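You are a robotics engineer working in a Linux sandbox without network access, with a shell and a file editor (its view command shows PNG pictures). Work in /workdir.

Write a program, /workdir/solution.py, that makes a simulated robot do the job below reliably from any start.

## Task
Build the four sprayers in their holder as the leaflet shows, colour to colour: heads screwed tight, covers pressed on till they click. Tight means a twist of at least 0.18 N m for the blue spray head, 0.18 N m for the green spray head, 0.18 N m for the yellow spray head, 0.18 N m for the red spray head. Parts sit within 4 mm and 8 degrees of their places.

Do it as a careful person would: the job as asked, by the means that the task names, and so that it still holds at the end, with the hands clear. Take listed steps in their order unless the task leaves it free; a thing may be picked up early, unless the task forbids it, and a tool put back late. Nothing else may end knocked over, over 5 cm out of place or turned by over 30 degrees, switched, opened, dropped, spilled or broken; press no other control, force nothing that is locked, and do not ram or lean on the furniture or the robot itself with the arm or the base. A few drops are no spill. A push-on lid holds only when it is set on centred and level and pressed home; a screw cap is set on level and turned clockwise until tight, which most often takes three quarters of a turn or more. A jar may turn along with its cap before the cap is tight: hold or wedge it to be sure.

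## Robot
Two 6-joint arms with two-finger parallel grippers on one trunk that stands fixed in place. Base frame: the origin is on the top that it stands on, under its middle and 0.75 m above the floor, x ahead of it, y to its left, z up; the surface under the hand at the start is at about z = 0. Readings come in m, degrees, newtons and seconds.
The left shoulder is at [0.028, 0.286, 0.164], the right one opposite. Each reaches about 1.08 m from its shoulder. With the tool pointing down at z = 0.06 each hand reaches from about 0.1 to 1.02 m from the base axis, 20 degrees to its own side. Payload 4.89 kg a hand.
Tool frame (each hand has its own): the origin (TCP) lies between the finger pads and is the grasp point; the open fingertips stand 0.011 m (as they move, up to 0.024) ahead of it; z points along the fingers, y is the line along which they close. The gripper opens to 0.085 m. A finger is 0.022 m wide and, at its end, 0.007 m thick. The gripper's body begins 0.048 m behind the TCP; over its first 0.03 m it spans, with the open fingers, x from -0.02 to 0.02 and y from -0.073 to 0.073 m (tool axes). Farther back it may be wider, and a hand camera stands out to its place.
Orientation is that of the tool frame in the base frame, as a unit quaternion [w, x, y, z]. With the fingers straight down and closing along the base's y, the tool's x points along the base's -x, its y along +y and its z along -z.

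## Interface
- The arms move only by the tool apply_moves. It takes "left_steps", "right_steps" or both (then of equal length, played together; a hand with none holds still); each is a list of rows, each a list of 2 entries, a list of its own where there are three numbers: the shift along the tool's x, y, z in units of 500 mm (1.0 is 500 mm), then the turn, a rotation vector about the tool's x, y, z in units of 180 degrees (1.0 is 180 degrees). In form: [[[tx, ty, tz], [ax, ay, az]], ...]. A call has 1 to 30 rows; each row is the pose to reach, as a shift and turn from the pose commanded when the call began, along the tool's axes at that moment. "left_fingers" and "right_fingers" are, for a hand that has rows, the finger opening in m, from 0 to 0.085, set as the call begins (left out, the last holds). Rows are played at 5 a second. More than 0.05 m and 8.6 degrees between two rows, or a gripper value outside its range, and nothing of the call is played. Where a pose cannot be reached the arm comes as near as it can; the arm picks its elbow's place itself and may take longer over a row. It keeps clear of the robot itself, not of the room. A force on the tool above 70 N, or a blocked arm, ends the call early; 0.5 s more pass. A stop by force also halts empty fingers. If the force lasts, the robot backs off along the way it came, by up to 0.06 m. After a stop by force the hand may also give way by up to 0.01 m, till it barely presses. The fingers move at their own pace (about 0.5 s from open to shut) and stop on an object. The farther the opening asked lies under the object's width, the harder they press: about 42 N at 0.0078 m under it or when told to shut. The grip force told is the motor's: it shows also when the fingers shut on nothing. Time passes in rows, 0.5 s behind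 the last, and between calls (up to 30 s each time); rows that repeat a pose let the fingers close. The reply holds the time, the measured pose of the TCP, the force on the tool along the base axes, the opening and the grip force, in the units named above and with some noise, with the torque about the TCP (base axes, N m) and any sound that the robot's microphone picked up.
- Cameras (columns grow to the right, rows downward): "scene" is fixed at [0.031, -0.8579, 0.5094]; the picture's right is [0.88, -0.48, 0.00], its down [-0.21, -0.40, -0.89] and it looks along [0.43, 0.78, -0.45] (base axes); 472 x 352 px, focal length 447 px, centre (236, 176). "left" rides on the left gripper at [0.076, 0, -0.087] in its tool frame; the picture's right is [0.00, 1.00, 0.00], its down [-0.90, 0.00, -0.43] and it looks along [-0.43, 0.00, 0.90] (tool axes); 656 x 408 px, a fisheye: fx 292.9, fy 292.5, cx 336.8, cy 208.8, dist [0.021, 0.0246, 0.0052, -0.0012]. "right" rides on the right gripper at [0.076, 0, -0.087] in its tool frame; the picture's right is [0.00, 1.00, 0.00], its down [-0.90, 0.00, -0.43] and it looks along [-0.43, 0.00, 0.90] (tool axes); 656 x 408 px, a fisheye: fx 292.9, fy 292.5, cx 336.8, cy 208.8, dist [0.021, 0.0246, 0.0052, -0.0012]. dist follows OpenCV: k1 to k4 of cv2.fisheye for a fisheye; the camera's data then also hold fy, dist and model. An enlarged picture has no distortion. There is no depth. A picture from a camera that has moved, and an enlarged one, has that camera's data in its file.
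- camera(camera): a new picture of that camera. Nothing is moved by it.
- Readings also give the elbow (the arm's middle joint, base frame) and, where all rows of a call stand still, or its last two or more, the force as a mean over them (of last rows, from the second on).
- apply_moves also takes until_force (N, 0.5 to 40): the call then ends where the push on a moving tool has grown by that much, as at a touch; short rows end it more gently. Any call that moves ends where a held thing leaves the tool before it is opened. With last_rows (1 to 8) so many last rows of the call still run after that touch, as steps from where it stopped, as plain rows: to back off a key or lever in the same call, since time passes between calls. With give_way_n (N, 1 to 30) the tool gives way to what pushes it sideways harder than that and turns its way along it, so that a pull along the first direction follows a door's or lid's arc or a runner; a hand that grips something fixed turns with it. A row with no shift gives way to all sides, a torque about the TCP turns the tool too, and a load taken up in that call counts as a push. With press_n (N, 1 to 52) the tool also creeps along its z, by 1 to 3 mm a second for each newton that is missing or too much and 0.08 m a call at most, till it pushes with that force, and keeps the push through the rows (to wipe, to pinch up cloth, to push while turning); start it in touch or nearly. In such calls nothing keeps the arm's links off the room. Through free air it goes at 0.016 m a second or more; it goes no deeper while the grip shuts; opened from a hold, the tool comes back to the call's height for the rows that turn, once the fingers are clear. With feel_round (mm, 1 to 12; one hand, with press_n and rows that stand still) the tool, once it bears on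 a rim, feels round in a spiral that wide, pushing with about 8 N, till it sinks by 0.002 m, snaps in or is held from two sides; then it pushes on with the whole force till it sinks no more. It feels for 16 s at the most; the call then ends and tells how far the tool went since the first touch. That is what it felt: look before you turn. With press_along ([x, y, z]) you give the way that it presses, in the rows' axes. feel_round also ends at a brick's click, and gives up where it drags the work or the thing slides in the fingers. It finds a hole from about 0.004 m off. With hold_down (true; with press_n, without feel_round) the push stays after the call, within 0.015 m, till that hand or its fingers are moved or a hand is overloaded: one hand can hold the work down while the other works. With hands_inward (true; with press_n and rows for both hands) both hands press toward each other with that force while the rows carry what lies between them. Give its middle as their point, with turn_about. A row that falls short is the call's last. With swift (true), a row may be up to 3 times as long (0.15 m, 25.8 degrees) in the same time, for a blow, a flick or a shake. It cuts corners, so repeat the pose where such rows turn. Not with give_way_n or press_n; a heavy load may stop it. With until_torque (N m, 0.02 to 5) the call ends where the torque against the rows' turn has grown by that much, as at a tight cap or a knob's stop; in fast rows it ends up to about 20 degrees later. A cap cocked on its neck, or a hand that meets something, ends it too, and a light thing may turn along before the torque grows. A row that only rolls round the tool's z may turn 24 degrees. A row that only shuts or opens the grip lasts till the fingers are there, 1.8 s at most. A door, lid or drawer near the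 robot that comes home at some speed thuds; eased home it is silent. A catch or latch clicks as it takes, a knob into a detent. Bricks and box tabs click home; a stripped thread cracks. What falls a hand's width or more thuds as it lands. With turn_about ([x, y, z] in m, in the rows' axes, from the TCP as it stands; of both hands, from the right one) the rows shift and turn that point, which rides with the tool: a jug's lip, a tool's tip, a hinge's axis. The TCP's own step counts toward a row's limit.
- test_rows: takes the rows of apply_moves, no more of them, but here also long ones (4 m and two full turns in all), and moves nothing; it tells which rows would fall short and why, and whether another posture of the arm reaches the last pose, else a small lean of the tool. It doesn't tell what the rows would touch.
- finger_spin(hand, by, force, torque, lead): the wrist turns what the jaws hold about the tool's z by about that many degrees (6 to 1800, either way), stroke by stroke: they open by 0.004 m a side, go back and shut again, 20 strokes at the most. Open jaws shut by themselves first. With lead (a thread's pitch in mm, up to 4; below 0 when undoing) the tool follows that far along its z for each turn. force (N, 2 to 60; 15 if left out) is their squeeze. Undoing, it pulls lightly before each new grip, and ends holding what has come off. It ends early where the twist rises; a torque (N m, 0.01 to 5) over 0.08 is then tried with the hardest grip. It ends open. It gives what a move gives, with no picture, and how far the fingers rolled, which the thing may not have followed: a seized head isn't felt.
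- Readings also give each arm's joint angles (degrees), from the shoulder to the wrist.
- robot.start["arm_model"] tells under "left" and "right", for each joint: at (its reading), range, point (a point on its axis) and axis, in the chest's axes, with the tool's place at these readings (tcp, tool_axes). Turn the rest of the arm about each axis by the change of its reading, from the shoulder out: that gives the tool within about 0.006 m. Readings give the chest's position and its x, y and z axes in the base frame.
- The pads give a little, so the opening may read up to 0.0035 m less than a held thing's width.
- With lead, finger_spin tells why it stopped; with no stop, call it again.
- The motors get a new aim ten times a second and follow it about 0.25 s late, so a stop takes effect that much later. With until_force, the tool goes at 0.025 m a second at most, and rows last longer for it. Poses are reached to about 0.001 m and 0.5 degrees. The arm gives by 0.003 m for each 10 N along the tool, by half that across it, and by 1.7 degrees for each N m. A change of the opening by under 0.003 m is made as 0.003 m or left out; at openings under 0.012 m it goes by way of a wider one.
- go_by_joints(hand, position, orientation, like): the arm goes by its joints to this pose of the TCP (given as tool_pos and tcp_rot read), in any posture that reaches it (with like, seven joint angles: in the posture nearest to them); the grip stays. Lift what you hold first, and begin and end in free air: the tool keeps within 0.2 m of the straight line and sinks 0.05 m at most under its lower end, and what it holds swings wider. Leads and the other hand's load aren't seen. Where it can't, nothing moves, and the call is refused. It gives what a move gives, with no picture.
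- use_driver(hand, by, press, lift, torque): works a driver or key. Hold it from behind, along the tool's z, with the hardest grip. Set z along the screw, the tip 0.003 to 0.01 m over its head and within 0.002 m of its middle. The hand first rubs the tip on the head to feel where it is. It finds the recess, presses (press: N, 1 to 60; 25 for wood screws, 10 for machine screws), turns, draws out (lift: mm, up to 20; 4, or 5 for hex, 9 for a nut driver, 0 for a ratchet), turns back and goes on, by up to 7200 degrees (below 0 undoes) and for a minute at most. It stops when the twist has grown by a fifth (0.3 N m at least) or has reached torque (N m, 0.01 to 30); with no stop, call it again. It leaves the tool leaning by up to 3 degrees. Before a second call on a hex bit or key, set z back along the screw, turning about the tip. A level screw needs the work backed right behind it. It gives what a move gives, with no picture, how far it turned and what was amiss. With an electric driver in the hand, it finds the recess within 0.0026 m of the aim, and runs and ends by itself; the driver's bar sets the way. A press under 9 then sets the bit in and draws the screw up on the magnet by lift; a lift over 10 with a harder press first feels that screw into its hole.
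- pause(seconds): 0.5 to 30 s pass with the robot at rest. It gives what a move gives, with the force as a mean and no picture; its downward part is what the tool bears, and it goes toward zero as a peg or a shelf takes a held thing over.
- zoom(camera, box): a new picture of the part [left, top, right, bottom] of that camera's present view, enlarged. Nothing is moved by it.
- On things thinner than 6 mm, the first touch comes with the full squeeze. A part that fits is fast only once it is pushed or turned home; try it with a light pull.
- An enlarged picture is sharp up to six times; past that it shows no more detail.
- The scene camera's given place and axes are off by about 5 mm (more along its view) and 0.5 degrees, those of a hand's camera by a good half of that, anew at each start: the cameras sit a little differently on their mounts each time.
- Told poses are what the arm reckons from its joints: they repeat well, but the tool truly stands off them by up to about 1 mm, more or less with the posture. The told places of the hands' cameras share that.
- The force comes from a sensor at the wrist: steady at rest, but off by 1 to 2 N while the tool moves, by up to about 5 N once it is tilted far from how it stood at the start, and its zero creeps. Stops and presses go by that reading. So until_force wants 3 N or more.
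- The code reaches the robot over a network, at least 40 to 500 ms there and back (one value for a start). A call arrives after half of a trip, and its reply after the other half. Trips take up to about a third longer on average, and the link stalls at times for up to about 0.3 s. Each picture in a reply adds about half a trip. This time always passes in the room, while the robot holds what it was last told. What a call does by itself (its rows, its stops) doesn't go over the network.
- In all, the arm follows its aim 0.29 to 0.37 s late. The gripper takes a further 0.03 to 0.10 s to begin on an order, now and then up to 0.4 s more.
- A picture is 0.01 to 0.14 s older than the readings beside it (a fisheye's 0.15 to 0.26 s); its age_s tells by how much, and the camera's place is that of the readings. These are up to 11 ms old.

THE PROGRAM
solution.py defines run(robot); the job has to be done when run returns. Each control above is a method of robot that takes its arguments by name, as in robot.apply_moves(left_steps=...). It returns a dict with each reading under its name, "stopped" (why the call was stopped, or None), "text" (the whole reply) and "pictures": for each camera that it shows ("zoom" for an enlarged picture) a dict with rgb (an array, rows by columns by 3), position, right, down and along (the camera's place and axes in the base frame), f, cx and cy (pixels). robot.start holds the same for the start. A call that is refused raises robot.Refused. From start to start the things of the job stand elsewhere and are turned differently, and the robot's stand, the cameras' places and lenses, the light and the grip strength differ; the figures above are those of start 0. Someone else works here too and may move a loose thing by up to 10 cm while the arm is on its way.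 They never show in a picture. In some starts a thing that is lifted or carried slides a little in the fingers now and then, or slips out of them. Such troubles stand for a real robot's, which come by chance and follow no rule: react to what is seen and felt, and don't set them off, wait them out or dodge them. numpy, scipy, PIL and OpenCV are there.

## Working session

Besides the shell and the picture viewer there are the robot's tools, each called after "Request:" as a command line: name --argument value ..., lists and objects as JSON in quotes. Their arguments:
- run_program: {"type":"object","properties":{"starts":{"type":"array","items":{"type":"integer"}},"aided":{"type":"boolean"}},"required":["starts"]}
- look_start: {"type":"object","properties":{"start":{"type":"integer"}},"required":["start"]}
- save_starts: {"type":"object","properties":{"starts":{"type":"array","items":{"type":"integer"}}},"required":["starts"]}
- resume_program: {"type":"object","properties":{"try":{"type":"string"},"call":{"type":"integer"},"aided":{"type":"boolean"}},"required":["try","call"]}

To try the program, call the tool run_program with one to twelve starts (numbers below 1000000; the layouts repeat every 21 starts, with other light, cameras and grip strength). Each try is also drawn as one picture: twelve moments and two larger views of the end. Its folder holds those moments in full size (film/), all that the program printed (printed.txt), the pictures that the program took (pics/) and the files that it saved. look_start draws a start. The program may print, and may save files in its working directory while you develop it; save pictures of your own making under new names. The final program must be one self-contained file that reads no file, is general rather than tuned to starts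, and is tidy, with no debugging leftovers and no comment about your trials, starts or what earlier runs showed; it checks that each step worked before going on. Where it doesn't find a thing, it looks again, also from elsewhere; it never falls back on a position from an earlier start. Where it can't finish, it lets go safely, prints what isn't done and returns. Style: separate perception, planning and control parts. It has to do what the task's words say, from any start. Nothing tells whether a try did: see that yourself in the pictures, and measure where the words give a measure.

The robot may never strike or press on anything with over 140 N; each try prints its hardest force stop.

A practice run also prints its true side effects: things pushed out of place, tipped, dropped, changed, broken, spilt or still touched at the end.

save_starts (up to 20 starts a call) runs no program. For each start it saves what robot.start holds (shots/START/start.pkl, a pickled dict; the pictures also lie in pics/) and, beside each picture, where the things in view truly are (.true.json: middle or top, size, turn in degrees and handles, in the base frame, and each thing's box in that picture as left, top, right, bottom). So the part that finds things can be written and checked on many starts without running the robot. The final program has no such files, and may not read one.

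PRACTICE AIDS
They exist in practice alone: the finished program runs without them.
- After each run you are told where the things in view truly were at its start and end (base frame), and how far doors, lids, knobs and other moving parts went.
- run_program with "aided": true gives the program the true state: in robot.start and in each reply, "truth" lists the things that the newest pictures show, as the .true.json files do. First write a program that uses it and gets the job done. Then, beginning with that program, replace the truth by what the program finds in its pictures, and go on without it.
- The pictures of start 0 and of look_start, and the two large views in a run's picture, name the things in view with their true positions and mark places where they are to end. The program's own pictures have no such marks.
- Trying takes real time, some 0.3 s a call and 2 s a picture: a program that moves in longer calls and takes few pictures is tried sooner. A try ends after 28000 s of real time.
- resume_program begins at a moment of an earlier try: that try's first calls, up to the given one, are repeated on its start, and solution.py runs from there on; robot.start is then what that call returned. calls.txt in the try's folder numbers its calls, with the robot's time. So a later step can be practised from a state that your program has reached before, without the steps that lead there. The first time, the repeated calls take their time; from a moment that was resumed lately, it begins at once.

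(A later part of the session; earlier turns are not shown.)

```bash
cd /workdir && cat src/j_job.py src/i_cell.py
```

```text
# A stretch of the thread: where it ends, how far below the head the hand aims so as to press on it,
# the longest stroke, the turn for each row, and the twist that ends a stroke.
Stage = namedtuple("Stage", "end preload stroke step torque")


class Screwing:
    """Screws the head in an arm's hand tight, from where it rests on the thread.

    The hand goes gently where the collar meets the gasket. From there on it presses firmly, or the head
    would bind well before the thread ends.
    """

    WINDING = 809            # the length of the thread
    STAGES = (Stage(505, 2.5 * MM, 165, 8, 0.3), Stage(565, 2.5 * MM, 12, 3, 0.3),
              Stage(785, 7.5 * MM, 165, 6, 0.3), Stage(np.inf, 7.5 * MM, 24, 0.8, 0.2))
    HARD_PRELOAD = 11 * MM   # for a head that binds early
    LEAD = 3.5 * MM / 360    # how far the head sinks for each degree
    TIGHT = 0.4              # N m; well over what is asked, since the reading scatters

    def __init__(self, arm, opening):
        self.arm, self.opening = arm, opening
        self.axis, self.top = shift(*arm.load.pose[:2, 3]), arm.pose[2, 3]
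        self.idle, self.turned, self.preload = arm.reading("ft_torque")[2], 0.0, 0.0

    @property
    def twist(self):
        return self.arm.reading("ft_torque")[2] - self.idle

    def round_axis(self, angle, pose):
        return self.axis @ turn(Z, angle) @ inverse(self.axis) @ pose

    def at_height(self, height):
        return shift(z=height - self.arm.aim[2, 3]) @ self.arm.aim

    def press(self, preload):
        self.preload = preload
        target = self.at_height(self.arm.pose[2, 3] - preload)
        if separation(self.arm.aim, target)[0] > 3 * MM:
            self.arm.play(straight(self.arm.aim, target, 3 * MM))

    def ease(self):
        """Takes the push and the twist off the head."""
        unwound = self.round_axis(np.clip(2 * self.twist, 0, 2), self.at_height(self.top - min(self.LEAD * self.turned, HEAD.bears)))
        self.arm.play(straight(self.arm.aim, unwound, 3 * MM))

    def wind(self, angle, step, **options):
        """Turns clockwise. True if the twist ended that early."""
        before = self.at_height(self.arm.pose[2, 3] - self.preload)
        angles = np.linspace(0, angle, int(np.ceil(angle / step - 1e-6)) + 1)[1:]
        stopped = self.arm.play([shift(z=-self.LEAD * a) @ self.round_axis(-a, before) for a in angles], **options)
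        self.turned -= heading(self.arm.aim @ inverse(before))
        return bool(stopped)

    def regrip(self):
        """Lets go, winds the wrist back by half a turn above the head, and takes the head again."""
        self.ease()
        arm, head, low = self.arm, self.arm.load, self.arm.aim
        high, target = shift(z=0.036) @ low, self.round_axis(180, low)
        arm.load = None
        arm.set_fingers(self.opening)
        arm.move([high, *(self.round_axis(angle, high) for angle in np.linspace(0, 180, 24))])
        arm.feel_to(target)
        if separation(arm.pose, target)[0] > 3 * MM:
            raise Trouble(f"the fingers met something on their way to the {head}")
        arm.set_fingers(0)
        arm.load, arm.grip = head, arm.grip._replace(tool=inverse(head.pose) @ arm.aim)

    def holds(self):
        """Tries the head in small steps. True if it takes a tight head's twist."""
        self.press(max(self.preload, self.STAGES[-1].preload))
        for _ in range(5):
            self.wind(0.6, 0.6)
            if self.twist > self.TIGHT:
                return True
        return False

    def level(self):
        """Presses the head down on the neck, so that it sits level and the thread catches at once."""
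        self.arm.feel_to(shift(z=-0.012) @ self.arm.aim, 12, MM)
        self.top = self.arm.pose[2, 3]

    def run(self):
        self.level()
        binds = False
        for _ in range(50):
            stage = next(stage for stage in self.STAGES if self.turned < stage.end - 4)
            room = winding_room(self.arm.linkage, self.arm.joints)
            if room < min(stage.stroke, 25):
                self.regrip()
                continue
            self.press(self.HARD_PRELOAD if binds else stage.preload)
            if self.wind(min(room, stage.stroke, stage.end - self.turned), stage.step, until_torque=stage.torque) and self.holds():
                self.ease()
                if binds or self.turned > self.WINDING - 14:
                    return
                binds = True
        raise Trouble(f"the {self.arm.load} does not get tight")


class Builder:
    """Puts the sprayers together, step by step as the leaflet shows."""

    CLEAR_HEIGHT = 0.175   # above this, nothing that lies or stands about is in the way
    PATIENCE = 55          # how many times in all a part is taken or tried

    def __init__(self, cell):
        self.cell, self.world = cell, cell.world
        self.colours = list(COLOURS[::-1])   # the sprayers that can still be finished

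    def build(self):
        self.cell.survey()
        for _ in range(self.PATIENCE):
            kind = next((kind for kind in STEPS if self.pending(kind)), None)
            if kind is None:
                return
            try:
                self.advance(kind)
            except Trouble as trouble:
                print(f"Setback: {trouble}.")
                if not self.recover():
                    raise Trouble("a part cannot be laid down") from None

    def pending(self, kind):
        return [colour for colour in self.colours if not self.world.fitted(kind, colour)]

    def give_up(self, colours, reason):
        print(f"Leaving the {' and the '.join(colours)} sprayer: {reason}.")
        self.colours = [colour for colour in self.colours if colour not in colours]

    def seats(self, kind, colour):
        seat = self.world.seat(kind, colour)
        return twins(kind, seat @ turn(Z, Screwing.WINDING) if kind is HEAD else seat)

    def advance(self, kind):
        """Fits one more part of a kind, or else does something that makes that possible."""
        cell, world, linkages = self.cell, self.world, self.cell.linkages
        for part in world.missing:
            if part.last_pose is not None:
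                return cell.search(part)
        parts = [(part, colour) for colour in self.pending(kind) for part in world.parts
                 if part.kind is kind and not part.fitted and (kind is TUBE or part.colour == colour)]
        wanted = [(part, colour, self.seats(kind, colour)) for part, colour in parts if part.pose is not None]
        if plan := plan_next(world, linkages, wanted):
            return self.carry_out(*plan)
        if wanted and world.shunned:
            return world.shunned.clear()
        if wanted:
            return self.give_up(self.pending(kind), f"no hand can get at its {kind.name}")
        cell.search_table([part for part, _ in parts])
        if all(part.pose is None for part, _ in parts):
            self.give_up(self.pending(kind), f"its {kind.name} is nowhere to be seen")

    def carry_out(self, transfer, colour):
        """Takes a part and fits it onto the sprayer of a colour, or else lays it down."""
        arm, place = self.cell.arm_of(transfer.linkage), transfer.part.pose
        try:
            self.pick(arm, transfer)
            place = transfer.goal
            self.mount(arm, transfer, colour) if colour else self.set_down(arm, transfer)
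        except Trouble as trouble:
            if not isinstance(trouble, Mishap):
                self.world.shunned.append((arm.linkage, place @ transfer.grip.tool))
            raise

    def pick(self, arm, transfer):
        """Takes a part as planned, looking again on the way."""
        cell, part, grip = self.cell, transfer.part, transfer.grip
        pose, end = part.pose @ grip.tool, transfer.goal @ grip.tool
        above, then = shift(*way_out(part, pose)) @ pose, [pose, shift(z=0.08) @ end, end]
        cell.make_room(arm, [above, *then])
        afar = cell.space(arm, (part,)).reach(above, pose[:3, 3] - 0.16 * pose[:3, 2] - above[:3, 3], hand_with(transfer.opening), 0.012)
        if afar[2, 3] > above[2, 3] + 0.04 and above[2, 3] < self.CLEAR_HEIGHT:
            cell.travel(arm, afar, transfer.opening, then)
            self.check_on(arm, part, 58)
            pose = part.pose @ grip.tool
            arm.line(shift(*way_out(part, pose)) @ pose)
        else:
            cell.travel(arm, above, transfer.opening, then)
        self.check_on(arm, part, 50)
        pose, way = part.pose @ grip.tool, way_out(part, part.pose @ grip.tool)
        if cell.space(arm, (part,)).along(run_of(pose, way), hand_with(transfer.opening), -FAR) < -0.5 * MM:
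            raise Mishap(f"the way to the {part} is no longer free")
        arm.line(shift(*way) @ pose)
        arm.feel_to(pose, 5)
        if separation(arm.pose, pose)[0] > 2.5 * MM:
            part.forget()
            raise Trouble(f"the fingers met something on their way to the {part}")
        arm.set_fingers(0)
        if not arm.pinches(grip.width):
            part.forget()
            arm.set_fingers(transfer.opening)
            raise Trouble(f"the fingers did not close on the {part} as they should")
        arm.load, arm.grip, arm.way_back = part, grip, transfer._replace(goal=part.pose, release=transfer.opening)
        cell.rise(arm, clearing_height(self.world, part))

    def check_on(self, arm, part, field):
        """Makes sure that a part and its neighbours still are where they were seen."""
        before = part.pose
        self.world.review([self.cell.look(arm, part.centre, field)], part.centre, 0.13)
        if part.pose is None or separation(part.pose, before)[1] > 90:
            raise Mishap(f"the {part} does not lie as it was seen")

    def look_at_load(self, arm):
        """Corrects how the part in the hand is held. False if it does not show as it should."""
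        part, tool = arm.load, arm.pose
        part.pose = tool @ inverse(arm.grip.tool)
        pose = fit_in_hand(part, tool, self.cell.look(arm, part.corners, 34))
        if pose is not None:
            part.pose, arm.grip = pose, arm.grip._replace(tool=inverse(pose) @ tool)
        return pose is not None

    def let_go(self, arm, pose, opening):
        """Leaves the part in the hand at a pose, and draws the hand up."""
        part, arm.load = arm.load, None
        part.pose = pose
        arm.set_fingers(opening)
        self.cell.rise(arm, max(self.CLEAR_HEIGHT, part.corners[:, 2].max() + 0.035), without=(part,))

    def set_down(self, arm, transfer):
        """Lays the part in the hand on a free spot."""
        part = arm.load
        self.cell.travel(arm, shift(z=LIFT) @ transfer.goal @ arm.grip.tool, then=[transfer.goal @ arm.grip.tool])
        sure = self.look_at_load(arm)
        pose = transfer.goal @ arm.grip.tool
        if sure:
            arm.hop(shift(z=0.025) @ pose)
            arm.feel_to(shift(z=6 * MM) @ pose, 3)
        if not sure or arm.pose[2, 3] - pose[2, 3] < 8 * MM:
            arm.feel_to(shift(z=-6 * MM) @ pose, 3, 2 * MM)
        sure &= abs(arm.pose[2, 3] - pose[2, 3]) < 5 * MM
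        self.let_go(arm, transfer.goal, transfer.release)
        if not sure:
            part.forget()

    def aim(self, arm, goal, colour):
        """Looks at the part in the hand and at what it goes onto. Returns its seat as those pictures have it."""
        cell, part, kind = self.cell, arm.load, arm.load.kind
        above = shift(z=kind.rise) @ goal @ arm.grip.tool
        aside = shift(*-0.07 * unit(above[:3, 0] * [1, 1, 0]) + 0.02 * Z) @ above
        way = np.array([above, between(above, aside, 0.5), aside])
        if kind in (BOTTLE, TUBE) or cell.space(arm, alone=True).along(way, arm.hand) < 5 * MM:
            aside = above
        cell.travel(arm, aside, then=[goal @ arm.grip.tool])
        if not self.look_at_load(arm):
            raise Mishap(f"the {part} is not held as it was taken")
        if kind not in (HEAD, COVER):
            return goal
        base = self.world.fitted(TUBE if kind is HEAD else HEAD, colour)
        view = cell.look(arm, carry(base.pose, marked_point(base.kind)), 30)
        if self.world.refit(base, [view], ON_SEAT, (4, 2, 1)) is False and kind is HEAD:
            base.forget()
            raise Trouble(f"the {base} is not in its place")
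        if kind is COVER:
            return nearest_twin(COVER, self.world.seat(COVER, colour), goal)
        return shift(*base.pose[:2, 3] - goal[:2, 3]) @ goal

    def lower(self, arm, seat, rings):
        """Lowers the part in the hand onto its seat, trying round it where it catches. True if it got there."""
        part, kind, short = arm.load, arm.load.kind, arm.grip.short
        slack = 7 * MM if kind is COVER else min(np.interp(0.65, (0, 1), (kind.bears, kind.entry)), 0.025)
        for offset in probes(kind, arm.aim, rings):
            poses = [pose @ arm.grip.tool for pose in way_in(kind, seat, offset, short or -8 * MM)]
            arm.hop(poses[0])
            if not arm.feel(poses[1:]) and not short:
                break
            if part.pose[2, 3] - seat[2, 3] < short + slack and (kind is not COVER or self.click(arm)):
                return True
        arm.line(shift(z=seat[2, 3] + kind.rise - part.pose[2, 3]) @ arm.aim)
        return False

    def click(self, arm):
        """Presses the cover in the hand down. True if it clicks."""
        for force in 26, 34:
            arm.feel_to(shift(z=-0.025) @ arm.aim, force, MM)
            if "snap" in self.cell.link.sounds or "click" in self.cell.link.sounds:
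                return True
        return False

    def mount(self, arm, transfer, colour):
        """Fits the part in the hand onto the sprayer of a colour, and checks that it is there."""
        part, kind = arm.load, arm.load.kind
        self.cell.link.sounds = ""
        for rings in 1, 2:
            seat = self.aim(arm, transfer.goal, colour)
            if self.lower(arm, seat, rings):
                break
        else:
            raise Trouble(f"the {part} does not go onto its seat")
        part.fitted, part.colour = True, colour
        if kind is HEAD:
            seat = self.screw(arm, seat, transfer.release)
        self.let_go(arm, seat, transfer.release)
        seen = self.world.refit(part, [self.cell.look(arm, part.corners)], ON_SEAT, (4, 2, 1))
        if not kind.bears:
            distance, part.pose = misfit(kind, part.pose, seat)[0], seat
            if seen is False or distance > 4 * MM:
                part.forget()
                raise Trouble(f"the {part} does not sit as it should")

    def screw(self, arm, start, opening):
        """Screws the head in the hand tight and returns its pose. One that is on its thread is never lifted again."""
        head, screwing = arm.load, Screwing(arm, opening)
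        try:
            screwing.run()
        except Trouble as trouble:
            self.give_up([head.colour], trouble)
            arm.load, head.fitted = head, False
        if screwing.turned > Screwing.WINDING + 10:
            print(f"The thread of the {head} has caught late, so it faces askew.")
        return start @ turn(Z, -screwing.turned)

    def recover(self):
        """Brings both hands, empty, up into free air. True if that worked."""
        cell = self.cell
        for arm in cell.arms:
            for attempt in range(4):
                try:
                    cell.rise(arm, self.CLEAR_HEIGHT + 0.03)
                    if arm.load:
                        release = attempt < 2 and plan_release(self.world, cell.linkages, arm.linkage, arm.load, arm.grip)
                        self.set_down(arm, release or arm.way_back)
                    break
                except Trouble as trouble:
                    print(f"While clearing the {arm.side} hand: {trouble}.")
        return not any(arm.load for arm in cell.arms)


def run(robot):
    builder = Builder(Cell(robot))
    try:
        builder.build()
    except Trouble as trouble:
        print(f"Stopped: {trouble}.")
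    builder.recover()
    undone = [f"{colour} {kind.name}" for kind in STEPS for colour in COLOURS if not builder.world.fitted(kind, colour)]
    print("Not fitted: " + ", ".join(undone) + "." if undone else "All four sprayers are built.")


class Cell:
    """Both arms at their table: moves them clear of everything, and keeps the world up to date."""

    # Where the right hand looks from for a view of the whole table: x, y, heading and lean.
    SURVEY = ((0.44, -0.08, 90, 0), (0.45, -0.32, 0, 0), (0.38, -0.24, -90, -8), (0.36, -0.27, -155, -12))

    def __init__(self, robot):
        self.link = Link(robot)
        self.arms = [Arm(self.link, side) for side in ("right", "left")]
        self.linkages = [arm.linkage for arm in self.arms]
        feet = [Box(shift(*linkage.column[0, :2], 0.02), np.array([0.078, 0.078, 0.02]), 0.078) for linkage in self.linkages]
        self.world = World(feet + boxes_round([(*robot.start["pictures"]["scene"]["position"], 0.12)]))
        left = self.arms[1].spheres
        self.world.wall = max(self.world.wall, (left[:, 1] + left[:, 3]).max())
        self.unseen = [block((0.2, 2), (-0.33, 0.33), (0, 0.16))]

    def arm_of(self, linkage):
        return self.arms[self.linkages.index(linkage)]

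    def other(self, arm):
        return self.arms[arm is self.arms[0]]

    def space(self, arm, without=(), alone=False):
        """Where an arm can be; alone, as if the other one were out of its way."""
        other = self.other(arm)
        boxes = boxes_round(other.linkage.column, COLUMN_PAD) + boxes_round([] if alone else other.spheres, ARM_PAD)
        return Space(arm.linkage, scenery(self.world, (arm.load, *without)) + self.unseen + boxes)

    def make_room(self, arm, poses):
        """Takes the other arm out of the way of an arm that is to go to some poses. The arm backs off for that if it has to."""
        other = self.other(arm)

        def clear():
            return self.retire(other, elbow_room(other.linkage, arm.linkage, [arm.joints, *arm.linkage.solve(poses)]))

        if clear() < -0.23:
            self.retire(arm, lambda joints: -abs(joints[0]) / 100)
            clear()

    def retire(self, arm, merit):
        """Takes an arm to the resting posture with the most merit, unless it is well enough where it is. Returns its merit."""
        now = merit(arm.joints)
        if now < 0.07:
            space = self.space(arm)
            rests = np.concatenate([space.rests(arm.hand, roll) for roll in {0, np.clip(arm.joints[5], -90, 90)}])
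            merits = np.array([merit(rest) for rest in rests])
            for k in np.argsort(np.abs(rests - arm.joints).max(1) / 1500 - merits)[:10]:
                if merits[k] > now + 0.01 and (route := space.route(arm.joints, rests[k], arm.hand)):
                    arm.move(tool_path(arm.linkage, route))
                    return merits[k]
        return now

    def travel(self, arm, pose, fingers=None, then=()):
        """Takes the tool to a pose through free air; then lists poses that it will go to afterwards."""
        joints = arm.linkage.solve(pose)
        if not np.isfinite(joints[0]):
            raise Trouble(f"the {arm.side} arm cannot reach that far")
        self.make_room(arm, [pose, *then])
        hand = arm.hand if fingers is None else np.concatenate([arm.hand, hand_with(fingers)])
        space = self.space(arm)
        route = space.gaps(joints[None], hand)[0] > -2 * MM and space.route(arm.joints, joints, hand, low=bool(arm.load))
        if not route:
            raise Trouble(f"the {arm.side} arm finds no free way")
        arm.move(tool_path(arm.linkage, route), fingers)

    def visit(self, arm, pose):
        """Takes the empty hand to a place to look from, if it can get there. True if it did."""
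        if self.space(arm, alone=True).along(pose[None], arm.hand) < 0.01:
            return False
        try:
            self.travel(arm, pose)
        except Trouble:
            return False
        return True

    def rise(self, arm, height, without=()):
        """Draws the hand straight up until all of it and its load is above a height, or as far as there is room."""
        needed = height - underside(arm.aim, arm.hand)
        if needed > 2 * MM:
            with suppress(Shortfall):
                arm.line(self.space(arm, without).reach(arm.aim, needed * Z, hand_with(arm.opening)))

    def look(self, arm, points, field=40):
        picture = self.link.call("zoom", camera=arm.side, box=arm.zoom_box(points, field))["pictures"]["zoom"]
        return View(picture, arm.lens, np.concatenate([[*each.linkage.column, *each.spheres] for each in self.arms]))

    def sweep(self, arm, offset=np.eye(4)):
        """Views of an arm's half of the table."""
        sign, views = arm.linkage.mirror[1], []
        for x, y, yaw, lean in self.SURVEY:
            pose = pointing_down(x, y * sign, 0.42, yaw * sign) @ turn(Y, lean) @ offset
            if self.visit(arm, pose):
                views += [self.look(arm, carry(arm.pose, (0.02, side, 0.45)), 58) for side in (-0.27, 0.27)]
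        return views

    def survey(self):
        """Finds the holder, learns the cameras from it, and finds everything else."""
        world, seen, findings = self.world, [], []
        for arm in self.arms:
            arm.line(shift(z=max(0.45 - arm.pose[2, 3], 0)) @ arm.pose)
        for arm in self.arms:
            views = self.sweep(arm)
            arm.lens.table = table_colour(views)
            for offset in shift(), shift(0.04, 0.04, 0.05), shift(-0.04, -0.04, -0.04):
                if world.holder.pose is None:
                    views += self.sweep(arm, offset) if offset[:3, 3].any() else []
                    world.holder.pose = spot_holder(views)
            if world.holder.pose is None:
                raise Trouble("the holder is nowhere to be seen")
            calibrate(arm.lens, views, world.holder.pose)
            world.find_wall(views)
            middle = carry(world.holder.pose, (-0.05, 0, 0.23))
            for yaw in -90, 90:
                if self.visit(arm, pointing_down(*middle, yaw * arm.linkage.mirror[1]) @ shift(-0.04)):
                    views.append(self.look(arm, carry(world.holder.pose, (-0.05, -0.03, 0.04)), 66))
            pose, borne_out = calibrate(arm.lens, views, world.holder.pose)
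            if borne_out < 0.4:
                raise Trouble("the holder does not look as it should")
            findings.append(pose)
            world.holder.pose = between(findings[0], pose, 0.5)
            seen += views
        world.find_leaflet(seen)
        world.detect(seen, world.missing)
        world.expect_tubes()
        self.unseen = []
        self.search_table([thing for thing in world.missing if thing.last_pose is None])

    def search(self, part):
        """Looks for a part that has gone missing: round where it last was, then over the whole table."""
        world, point, views, eyes = self.world, part.centre * [1, 1, 0] + (0.1 if part.kind is TUBE else 0.04) * Z, [], []
        for _ in range(7):
            linkage, pose = plan_vantage(world, self.linkages, point, eyes)
            if linkage is None or len(views) == 4:
                break
            eyes.append((pose @ Arm.CAMERA)[:3, 3])
            if self.visit(self.arm_of(linkage), pose):
                views.append(self.look(self.arm_of(linkage), point, 62))
            if len(views) > 1:
                world.find_on_seat(part, views)
                world.review(views, point, 0.2)
                world.detect(views, [part, *world.missing])
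                world.find_on_post(part, views)
            if part.pose is not None:
                return
        self.search_table([part], views)
        part.last_pose = None

    def search_table(self, things, views=()):
        """Looks over the whole table, from more than one place, until some things are found."""
        world, views = self.world, list(views)
        for offset, arm in itertools.product((shift(0.03, -0.05, 0.04), shift(-0.05, 0.05, -0.03)), self.arms):
            if any(thing.pose is None for thing in things):
                views += self.sweep(arm, offset)
                world.review(views, world.holder.centre, 2)
                world.detect(views, [*things, *world.missing])
```

```bash
cd /workdir && cat src/f_world.py
```

```text
def paint(canvas, view, shape, pose, tone, corner=(0, 0), scale=1.0):
    """Draws where a shape shows a tone (or any); the canvas begins at a corner of the view and has its own scale."""
    eye = carry(inverse(pose), view.pose[:3, 3])

    def polygon(points):
        return cv2.convexHull((((view.project(carry(pose, points)) - corner + 0.5) * scale - 0.5) * 16).astype(np.float32))

    def fill(outline, value):
        if outline is not None:
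            cv2.fillConvexPoly(canvas, np.clip(outline, -1e5, 1e5).astype(np.int32), value, shift=4)

    for solid in sorted(shape.opaque, key=lambda solid: -np.linalg.norm(solid.centre - eye)):
        corners = solid.hull.corners
        fill(polygon(corners), int(tone in (None, solid.tone) or (solid.tone == OWN and tone in COLOURS)))
        if solid.sleeve and abs(eye[2] - solid.centre[2]) > solid.half[2]:
            fill(polygon(corners[(corners[:, 2] > solid.centre[2]) == (eye[2] > solid.centre[2])]), 0)
        if solid.hole is not None:
            upper = solid.hole.corners[:, 2] > solid.centre[2]
            fill(cv2.intersectConvexConvex(polygon(solid.hole.corners[upper]), polygon(solid.hole.corners[~upper]))[1], 0)
    return canvas


def marked_point(kind):
    """The middle of the solids by which a kind is seen."""
    corners = np.concatenate([solid.hull.corners for solid in kind.shape.solids if solid.tone in kind.tones])
    return (corners.min(0) + corners.max(0)) / 2


def guesses(thing, view, pixel, level, count=3):
    """The rest poses on a level in which a thing best explains the patch at a pixel, each with its score."""
    kind, tone, mark = thing.kind, thing.tones[0], marked_point(thing.kind)
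    point = view.on_level(pixel, level + 0.03)
    size = max(np.linalg.norm(solid.hull.corners - mark, axis=1).max() for solid in kind.shape.solids if solid.tone in kind.tones)
    radius = np.linalg.norm(view.project(point + size * unit(np.cross(X, point - view.pose[:3, 3]))) - pixel)
    scale, half, slack = min(1.0, 26 / radius), 50, 22
    corner = pixel - (half + slack) / scale
    warp = np.c_[np.eye(2) * scale, (0.5 - corner) * scale - 0.5]
    seen = membership(tone, view.strength(tone)) * view.open
    seen = cv2.warpAffine(cv2.GaussianBlur(seen, (0, 0), 0.4 / scale), warp, (2 * (half + slack),) * 2)
    reach = int(min(slack, 0.8 * radius * scale))
    seen = seen[slack - reach:len(seen) - slack + reach, slack - reach:len(seen) - slack + reach]
    scored = []
    for rank, down in enumerate(kind.rests[:1] if kind is TUBE else kind.rests):
        period = (kind.period or 1) if abs(down[2]) > 0.99 else 180 if kind in (BOTTLE, COVER) else 360
        for yaw in np.arange(0, period, 12):
            pose = resting(kind.shape, down, yaw, 0.008 if kind is TUBE else level)
            height = carry(pose, mark)[2]
            placed = shift(*view.on_level(pixel, height) - carry(pose, mark)) @ pose
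            inside = paint(np.zeros((2 * half,) * 2, np.uint8), view, kind.shape, placed, tone, corner + slack / scale, scale)
            if inside.sum() < 6:
                continue
            rim = cv2.dilate(inside, disc(3)) - inside
            scores = cv2.matchTemplate(seen, (inside / inside.sum() - rim / rim.sum()).astype(np.float32), cv2.TM_CCORR)
            _, score, _, place = cv2.minMaxLoc(scores)
            moved = view.on_level(pixel + (np.array(place) - reach) / scale, height) - carry(pose, mark)
            scored.append((score - 0.02 * bool(rank), shift(*moved) @ pose))
    best = []
    for score, pose in sorted(scored, key=lambda entry: -entry[0]):
        if len(best) < count and score > 0.3 and all(misfit(kind, pose, other)[1] > 30 for _, other in best):
            best.append((score, pose))
    return best


def streaks(view):
    """The two ends of each long, thin, pale line in a view."""
    count, labels, stats, middles = cv2.connectedComponentsWithStats(((view.strength(STREAK) > 0.4) & view.open).astype(np.uint8))
    for k in range(1, count):
        if stats[k, 2:4].max() > view.focal[0] / 16:
            offsets = np.argwhere(labels == k)[:, ::-1] - middles[k]
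            _, spread, axes = np.linalg.svd(offsets, full_matrices=False)
            if spread[0] > 6 * spread[1]:
                yield middles[k] + np.outer(np.percentile(offsets @ axes[0], (0, 100)), axes[0])


def fallen_tube(view, ends, views):
    """The pose of a tube whose shaft runs down from the first end of a streak, and how well the views show it."""
    length = 2 * TUBE.shape.solids[0].half[2]
    top_heights, low_heights = np.reshape(np.meshgrid(np.arange(5, 130, 2.5), np.arange(2.5, 100, 2.5)), (2, -1, 1)) * MM
    tops, lows = view.on_level(ends[0], top_heights), view.on_level(ends[1], low_heights)
    ups = unit(tops - lows)
    shafts = tops[:, None] - ups[:, None] * np.linspace(0.05, 0.95, 16)[:, None] * length
    scores = np.where(np.abs(shafts[:, [0, -1], 2] - [11.4 * MM, 2.9 * MM]).max(1) < 1.3 * MM, 0.2, 0)   # flat is likeliest
    middle = view.on_level(ends.mean(0), 0.02)
    showing = [each for each in views if each.shows(each.project(middle))]
    for each in sorted(showing, key=lambda each: np.linalg.norm(each.pose[:3, 3] - middle))[:5]:
        pixels = each.project(shafts)
        scores += ((each.sample(STREAK, pixels) - 0.2) * each.shows(pixels)).mean(1)
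    scores[(np.linalg.norm(tops - lows, axis=1) > 1.1 * length) | (shafts[:, -1, 2] < 0)] = -np.inf
    best = scores.argmax()
    across = unit(np.cross(ups[best], Z))
    pose = shift(*tops[best] - length * ups[best])
    pose[:3, :3] = np.c_[np.cross(across, ups[best]), across, ups[best]]
    return pose, scores[best]


def overturned(kind, pose):
    return pose @ shift(z=2 * kind.shape.centre[2]) @ turn(X, 180)


def nearest_twin(kind, pose, reference):
    """The pose, out of those in which a kind looks the same, that is nearest to a reference."""
    if kind in (RING, COVER) and pose[:3, 2] @ reference[:3, 2] < 0:
        pose = overturned(kind, pose)
    offset = heading(inverse(pose) @ reference)
    return pose @ turn(Z, offset - (wrapped(offset, kind.period) if kind.period else 0))


def misfit(kind, pose, reference):
    """Distance and angle between two poses of a kind."""
    mark = shift(*marked_point(kind))
    return separation(nearest_twin(kind, pose, reference) @ mark, reference @ mark)


def share(result):
    return result.agreed.sum() / max(result.expected.sum(), 1)


def support(result):
    """How well the pictures bear a fit out: about one for each view that agrees fully."""
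    shares = result.agreed / (result.expected + 12)
    return float(np.maximum(2 * shares - 1, -0.35)[result.expected > 25].sum())


def shown_area(thing, pose, view, others):
    """How many pixels of a view show a thing's tone when it is at a pose."""
    eye, mark = view.pose[:3, 3], carry(pose, marked_point(thing.kind))
    if not view.faces(mark):
        return 0
    canvas = np.zeros(view.open[::2, ::2].shape, np.uint8)
    pixels = 2 * np.argwhere(paint(canvas, view, thing.kind.shape, pose, thing.tones[0], scale=0.5) & view.open[::2, ::2])
    if not len(pixels):
        return 0
    points = eye + view.rays(pixels[::len(pixels) // 30 + 1, ::-1]) * (np.linalg.norm(mark - eye) - 0.01)
    hidden = np.zeros(len(points), bool)
    for other in in_line(thing, pose, view, others):
        hidden |= other.kind.shape.blocks(carry(inverse(other.pose), eye), carry(inverse(other.pose), points))
    framed = view.shows(view.project(carry(pose, thing.kind.shape.corners)), 0).mean() if thing.kind is HEAD else 1
    return 4 * len(pixels) * ((1 - hidden.mean()) * framed) ** 2


def best_views(thing, pose, views, others, count=5):
    """The views that show most of a thing at a pose."""
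    areas = np.array([shown_area(thing, pose, view, others) for view in views])
    return [views[k] for k in np.argsort(-areas)[:count] if areas[k] > 40]


def level_under(point, things):
    """The height of the plate or block that a point is over, or of the table."""
    for thing in things:
        if thing.kind in (HOLDER, RACK, STAND):
            plate = thing.kind.shape.solids[0]
            if np.all(np.abs(carry(inverse(thing.pose), point) - plate.centre)[:2] < plate.half[:2]):
                return 2 * plate.half[2]
    return 0.0


def nozzle_first(pose, views):
    """A head's colour looks nearly the same from both ends; this is the pose that has the white nozzle and trigger right."""
    plate, trigger, nozzle = (HEAD.shape.solids[k] for k in (2, 4, 6))
    poses = pose, pose @ shift(2 * plate.centre[0] * abs(pose[2, 2])) @ turn(Z, 180)
    points = np.concatenate([(solid.centre + solid.hull.corners) / 2 for solid in (trigger, nozzle)])
    whiteness = np.zeros(2)
    for view in views:
        pixels = view.project(np.array([carry(each, points) for each in poses]))
        whiteness += (view.sample(WHITE, pixels) * view.shows(pixels).all(0)).mean(1)
    return poses[whiteness.argmax()]


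def hollow_right(pose, views):
    """A cover's outline is the same either way up; this is the pose that has its dark hollow on the right face."""
    poses, hollowness = (pose, overturned(COVER, pose)), np.zeros(2)
    outward = np.repeat([X, -X, Y, -Y], [5, 5, 9, 9], axis=0)
    along = np.cross(Z, outward) * np.concatenate([np.linspace(-0.75, 0.75, count) for count in (5, 5, 9, 9)])[:, None]
    crossings = ((outward + along) * [*HOLLOW, 0])[:, None] + outward[:, None] * np.arange(-3, 4)[:, None] * MM
    for view, k in itertools.product(views, (0, 1)):
        facing, pixels = -unit(carry(inverse(poses[k]), view.pose[:3, 3]))[2], view.project(carry(poses[k], crossings))
        darkness = view.sample(BLACK, pixels)[view.shows(pixels).all(1)]
        if facing > 0.3 and len(darkness) >= 10:
            hollowness[k] += facing * min(np.median(darkness[:, :3].max(1) - darkness[:, 4:].min(1)) - 0.2, 0.2)
    return poses[hollowness.argmax()]


def settle(thing, pose, views, others, reaches=(7, 3.5, 1.5)):
    """Fits a thing that lies about: flat on the table or on a plate, unless leaning fits clearly better."""
    kind = thing.kind
    pivot = shift(*carry(pose, marked_point(kind)))
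    pose = fit(thing, pose, views, others, pivot, leeway((10, 10, 2), (0.01, 0.01, 15)), reaches[:-1]).pose
    if kind is HEAD:
        pose = fit(thing, nozzle_first(pose, views), views, others, pivot, leeway((10, 10, 2), (0.01, 0.01, 15)), (5,)).pose
    level = level_under(carry(pose, kind.shape.centre), others) if kind.pinches else 0.0
    lowered = shift(z=level - carry(pose, kind.shape.corners)[:, 2].min()) @ pose
    flat = fit(thing, lowered, views, others, pivot, leeway((10, 10, 0.01), (0.01, 0.01, 15)), reaches[-2:])
    if 0.25 < share(flat) < 0.92 and kind.pinches and len(views) > 1:
        leaning = fit(thing, pose, views, others, pivot, leeway((10, 10, 6), (10, 10, 15)), (6, *reaches[-2:]))
        leans = np.linalg.norm(leaning.pose[2, :3] - flat.pose[2, :3]) > np.radians(2.5)
        if leans and share(leaning) > share(flat) + 0.08 and carry(leaning.pose, kind.shape.corners)[:, 2].min() > -3 * MM:
            return leaning
    return flat


def closeness(thing, pose, view):
    """How exactly a thing's outline at a pose lies on the borders in a view, from 0 to 1."""
    outlines = outlines_of(thing, pose, [view], (), 1.5 * MM)
    return np.concatenate([[0], *(o.found * tukey(o.errors(pose), 0.7 * MM + 1 / o.scale) for o in outlines)]).mean()


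def fit_in_hand(part, tool, view):
    """The pose of a held part: where it was taken if the picture bears that out, else where it has slid to."""
    pivot = tool @ shift(z=0.018)
    kept = fit(part, part.pose, [view], (), pivot, leeway((1.5, 0.7, 0.3), (0.01, 0.3, 0.5)), (4, 2, 1.2, 0.8))
    if part.kind is TUBE or kept.expected.sum() < 20:
        return kept.pose
    slid = fit(part, part.pose, [view], (), pivot, leeway((2, 0.7, 4), (2.5, 5, 0.5)), (9, 6, 3, 1.5, 0.8))
    best = slid if closeness(part, slid.pose, view) > closeness(part, kept.pose, view) + 0.1 else kept
    return best.pose if share(best) > 0.35 else None


class World:
    """What is known of the things on the table."""

    def __init__(self, fixtures=()):
        self.fixtures = fixtures
        self.holder, self.rack, self.stand, self.leaflet = map(Thing, (HOLDER, RACK, STAND, LEAFLET))
        self.parts = [Thing(kind, "" if kind is TUBE else colour) for kind in STEPS for colour in COLOURS]
        self.wall = 0.53    # no part of an arm may go farther to the left
        self.shunned = []   # arms with tool poses at which they have had trouble

    @property
    def known(self):
        return [thing for thing in (self.holder, self.rack, self.stand, self.leaflet, *self.parts) if thing.pose is not None]

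    @property
    def loose(self):
        return [part for part in self.parts if part.pose is not None and not part.fitted]

    @property
    def missing(self):
        return [thing for thing in (self.stand, self.rack, *self.parts) if thing.pose is None]

    def fitted(self, kind, colour):
        """The part of a kind that is on the sprayer of a colour, or None."""
        return next((part for part in self.parts if part.kind is kind and part.colour == colour and part.fitted), None)

    def seat(self, kind, colour):
        """The pose in which a part of a kind ends on the sprayer of a colour."""
        if kind is COVER:
            return self.fitted(HEAD, colour).pose @ shift(4.05 * MM, 0, COVER.seat - HEAD.seat)
        return self.holder.pose @ shift((COLOURS.index(colour) - 1.5) * POCKET_PITCH, 0, kind.seat)

    def expect_tubes(self):
        """Notes the rack's empty posts as the places in which to look for the tubes that have not been seen."""
        posts = [] if self.rack.pose is None else [self.rack.pose @ shift(*post.centre[:2], 8 * MM) for post in RACK.shape.solids[1:]]
        for tube, post in zip((part for part in self.missing if part.kind is TUBE), (post for post in posts if self._vacant(TUBE, post))):
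            tube.last_pose = post

    def find_on_post(self, part, views):
        """Looks whether a missing tube stands in the rack where it is expected. One view is enough for that."""
        if part.kind is TUBE and part.pose is None and part.last_pose[2, 2] > 0.999 and part.last_pose[2, 3] < 0.012:
            part.pose = part.last_pose
            if not any(self.refit(part, [view]) for view in views):
                part.forget()

    def find_on_seat(self, part, views):
        """Looks whether a part that went missing over its seat is in it or is caught on it."""
        kind = part.kind
        for colour in COLOURS if kind is TUBE else [part.colour]:
            if self.fitted(kind, colour) or (kind is COVER and not self.fitted(HEAD, colour)):
                continue
            seat = self.seat(kind, colour)
            if np.linalg.norm((seat - part.last_pose)[:2, 3]) > 0.03:
                continue
            finds = []
            for height in kind.bears, kind.entry:
                pose = shift(*seat[:3, 3] + height * Z) @ turn(Z, heading(part.last_pose))
                pivot, showing = shift(*carry(pose, marked_point(kind))), best_views(part, pose, views, self.known)
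                finds.append(fit(part, pose, showing, self.known, pivot, leeway((3, 3, 2), (3, 3, 5)), (6, 3, 1.5)))
            best = max(finds, key=support)
            if support(best) > 0.5 and share(best) > 0.6:
                home = not kind.bears and misfit(kind, best.pose, seat)[0] < 4 * MM
                part.pose, part.fitted, part.colour = nearest_twin(kind, seat, best.pose) if home else best.pose, home, colour

    def unexplained(self, view, tone):
        """Patches of a tone over the table that no known thing accounts for."""
        covered = np.zeros(view.open.shape, np.uint8)
        for thing in self.known:
            drawn = None if thing.kind is LEAFLET or tone == GREY or (thing.kind, tone) == (HOLDER, BLACK) else tone
            if drawn in (None, *thing.tones) and view.faces(thing.centre):
                covered |= paint(np.zeros_like(covered), view, thing.kind.shape, thing.pose, drawn)
        mask = cv2.morphologyEx(view.mask(tone).astype(np.uint8), cv2.MORPH_CLOSE, disc(1)) > cv2.dilate(covered, disc(3))
        found = []
        for pixel, area in patches(mask, core=view.strength(tone) > np.interp(0.85, (0, 1), TONE_RAMPS[tone])):
            point = view.on_level(pixel, 0.14 if tone == BLACK else 0.02)
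            sight = point - view.pose[:3, 3]
            size = area * (sight @ view.pose[:3, 2]) ** 3 / np.linalg.norm(sight) / view.focal.prod()
            least, most = {GREY: (4000, 40000), BLACK: (120, 900)}.get(tone, (120, 5000))
            if -0.12 < point[0] < 0.76 and -0.72 < point[1] < self.wall + 0.03 and least < size / MM ** 2 < most:
                found.append((pixel, point, size))
        return found

    def detect(self, views, wanted):
        """Looks for the wanted things among the unexplained patches, the first ones first, and notes where they are."""
        for tone in (GREY, *COLOURS, BLACK) * 2:
            tried, finds = [], []
            while missing := {thing.kind: thing for thing in wanted[::-1] if thing.pose is None and thing.tones[0] == tone}:
                seeds = [(size / np.linalg.norm(point - view.pose[:3, 3]) ** 2, view, pixel) for view in views
                         for pixel, point, size in self.unexplained(view, tone)
                         if not any(view is old and np.linalg.norm(pixel - place) < 8 for old, place in tried)]
                sure = False
                for _, view, pixel in sorted(seeds, key=lambda seed: -seed[0])[:40 - len(tried)]:
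                    tried.append((view, pixel))
                    find = self._explain(missing.values(), view, pixel, views)
                    finds += [find] if find else []
                    if sure := bool(find) and support(find[1]) > 1.2 and share(find[1]) > 0.87:
                        break
                finds = [(kind, result) for kind, result in finds if kind in missing and self._vacant(kind, result.pose)]
                if not finds:
                    break
                kind, result = finds[-1] if sure else max(finds, key=lambda find: support(find[1]))
                missing[kind].pose = hollow_right(result.pose, views) if kind is COVER else result.pose
        for tube in wanted:
            if tube.kind is TUBE and tube.pose is None:
                tube.pose = self._find_fallen(tube, views)

    def _find_fallen(self, tube, views):
        """The pose of a tube that lies or leans somewhere, from its shaft and its gasket, or None."""
        finds = [fallen_tube(view, way, views) for view in views for ends in streaks(view) for way in (ends, ends[::-1])]
        for pose, score in sorted(finds, key=lambda find: -find[1])[:12]:
            if score > 0.75 and self._vacant(TUBE, pose):
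                result = fit(tube, pose, best_views(tube, pose, views, self.known), self.known, pose @ shift(*marked_point(TUBE)),
                             leeway((0.3, 1, 8), (0.3, 0.3, 0.01)), (8, 4, 2))
                if share(result) > 0.4 and result.agreed.sum() > 25:
                    return result.pose
        return None

    def _explain(self, things, seed_view, pixel, views):
        """The kind and fit that best explain a patch, or None."""
        levels = {0.0, level_under(seed_view.on_level(pixel, 0.05), [self.holder])}
        ranked = sorted(((score, thing, pose) for thing in things for level in levels if thing.kind.pinches or not level
                         for score, pose in guesses(thing, seed_view, pixel, level)), key=lambda entry: -entry[0])
        finds = []
        for score, thing, pose in ranked[:5]:
            if score > ranked[0][0] - 0.2:
                result = settle(thing, pose, best_views(thing, pose, views, self.known), self.known)
                if support(result) > 0.6 and share(result) > 0.6 and (result.agreed > 15).sum() >= 2:
                    finds.append((thing.kind, result))
                    if share(result) > 0.93:
                        break
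        return max(finds, key=lambda find: share(find[1]), default=None)

    def _vacant(self, kind, pose):
        """Whether there is room for a kind at a pose: it is neither sunk into the holder nor where a part is."""
        mark = carry(pose, marked_point(kind))
        return mark[2] > level_under(mark, [self.holder]) and all(
            np.linalg.norm(carry(part.pose, marked_point(part.kind)) - mark) > 0.018 for part in self.parts if part.pose is not None)

    def refit(self, thing, views, spread=None, reaches=(5, 2.5, 1.2)):
        """Fits a known thing anew. True: it is there; False: it is not; None: the views do not tell."""
        if spread is None:
            leaning = 3 * (angle_between(thing.pose[:3, 2], Z) > 0.5)
            spread = leeway((4, 4, 0.01), 0.01 + np.array([leaning, leaning, 5]) * (thing.kind is not TUBE))
        pivot = shift(*carry(thing.pose, marked_point(thing.kind)))
        result = fit(thing, thing.pose, views, self.known, pivot, spread, reaches)
        if result.expected.sum() < 40:
            return None
        if share(result) < 0.5:
            return False
        thing.pose = hollow_right(result.pose, views) if thing.kind is COVER and not thing.fitted else result.pose
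        return True

    def review(self, views, near, radius):
        """Checks the loose parts near a point, and forgets where those are that have gone."""
        for part in sorted(self.loose, key=lambda part: np.linalg.norm(part.centre - near)):
            if np.linalg.norm((part.centre - near)[:2]) < radius:
                showing = best_views(part, part.pose, views, self.known, 3)
                if showing and self.refit(part, showing) is False:
                    part.forget()

    def find_leaflet(self, views):
        """Finds the leaflet behind the holder by its print."""
        def on_sheet(lines):
            points = np.concatenate([np.linspace((0, -a, z), (0, -b, z), (b - a) // 16) for a, b, z in lines])
            return carry(LEAFLET_LEAN, points * MM)

        ink, paper = on_sheet(LEAFLET_INK), on_sheet(LEAFLET_PAPER)
        best = shift(*self.holder.pose[:3, 3] + 0.18 * X)
        for step, count in ((0.008, 15), (0.002, 3)):
            steps = np.arange(-count, count + 1) * step
            poses = np.array([best @ shift(x, y) @ turn(Z, yaw) for yaw in np.arange(-5, 6) * step * 250
                              for x in steps[np.abs(steps) < 0.06] for y in steps])
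            totals, counts = np.zeros((2, 2, len(poses)))
            for view in views:
                if view.shows(view.project(carry(best, paper))).mean() > 0.4:
                    for k, points in enumerate((ink, paper)):
                        pixels = view.project(points @ np.swapaxes(poses[:, :3, :3], 1, 2) + poses[:, None, :3, 3])
                        shown = view.shows(pixels)
                        totals[k] += (view.sample(PRINT, pixels) * shown).sum(1)
                        counts[k] += shown.sum(1)
            contrast = np.subtract(*totals / (counts + 10))
            best = poses[contrast.argmax()]
        self.leaflet.pose = best if contrast.max() > 0.2 else None

    def find_wall(self, views):
        """Finds the left edge of the table, along which the wall runs."""
        across = self.holder.pose[1, 3] + np.arange(0.42, 0.9, 0.003)
        grid = np.stack(np.meshgrid(np.linspace(0.15, 0.6, 24), across, 0), -1)[:, :, 0]
        grey, counts = np.zeros((2, len(across)))
        for view in views:
            pixels = view.project(grid)
            shown = view.shows(pixels)
            grey += (membership(GREY, view.sample(GREY, pixels)) * shown).sum(1)
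            counts += shown.sum(1)
        beyond = (grey > 0.5 * counts) | (counts < 10)
        self.wall = max(self.wall, across[np.argmax(beyond) if beyond.any() else -1] + 0.012)
```

```bash
cd /workdir && export OMP_NUM_THREADS=1 && python build.py exp/debug.py && python -c "import solution" && cat rv.py rw.py && cat build.py && ls runs/045_start49 | head
```

```text
2539 lines
from dev import *
KINDS={k.name:k for k in (HOLDER,RACK,STAND,LEAFLET,*STEPS)}
class Run:
    def __init__(s,name):
        s.dir='/workdir/runs/'+name;s.d=pickle.load(open(s.dir+'/debug.pkl','rb'));s.meta={v[0]:v for v in s.d['views']}
        s.lens={};s.files=dict(zip(s.meta,sorted(glob.glob(s.dir+'/pics/*_zoom.png'),key=lambda p:int(os.path.basename(p).split('_')[0]))))
        for side,(c,t) in zip(('right','left','scene'),s.d['states'][0]['lens']):
            s.lens[side]=Lens();s.lens[side].correction,s.lens[side].table=c,t
    def view(s,n):
        _,side,told,focal,middle,spheres,_,tool=s.meta[n]
        rgb=cv2.imread(s.files[n])[:,:,::-1]
        v=View(dict(rgb=rgb,f=focal[0],fy=focal[1],cx=middle[0],cy=middle[1],position=told[:3,3],right=told[:3,0],down=told[:3,1],along=told[:3,2]),s.lens[side],spheres.astype(float));v.tool=tool;v.n=n
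        return v
    def state(s,n): return [x for x in s.d['states'] if x['n']<=n][-1]
    def world(s,n):
        w=World();st=s.state(n);w.wall=st['wall']
        for t,x in zip((w.holder,w.rack,w.stand,w.leaflet,*w.parts),st['things']): t.pose,t.colour,t.fitted,t.last_seen=x[:4]
        return w
from pl import *
from dbg import why
def at(name,n=10**6):
    R=Run(name);st=R.state(n);S=start(0);L=[Linkage(s,S) for s in('right','left')]
    w=World([Box(shift(*l.column[0,:2],0.02),np.array([0.078,0.078,0.02]),0.078) for l in L]+boxes_round([(*st['scene'],0.12)]));w.wall=st['wall']
    for t,x in zip((w.holder,w.rack,w.stand,w.leaflet,*w.parts),st['things']): t.pose,t.colour,t.fitted,t.last_pose=x
    return R,w,L
def calls(name,pat):
    import re;out=[];n=0
    for l in open(f'/workdir/runs/{name}/log.txt'):
        m=re.match(r'\s+#(\d+)',l)
        if m: n=int(m[1])
        elif re.search(pat,l): out.append((n,l.strip()))
    return out
def solve(w,L,p,c):
    row=[];t=time.process_time()
    for n in range(6):
        plan=plan_next(w,L,[(p,c,seats_of(w,p.kind,c))])
        if not plan: row.append('NONE');break
        row.append(say(*plan)+' '+str(plan[0].part.kind.name[-4:]));do(w,*plan)
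        if plan[1]: break
    return ' | '.join(row)+' (%.0fs)'%(time.process_time()-t)
import glob,sys
src=''.join(open(f).read() for f in sorted(glob.glob('/workdir/src/*.py')))
for extra in sys.argv[1:]: src+='\n\n'+open(extra).read()
open('/workdir/solution.py','w').write(src)
print(len(src.splitlines()),'lines')
calls.txt
debug.pkl
film
film.png
log.txt
pics
printed.txt
solution.py
```

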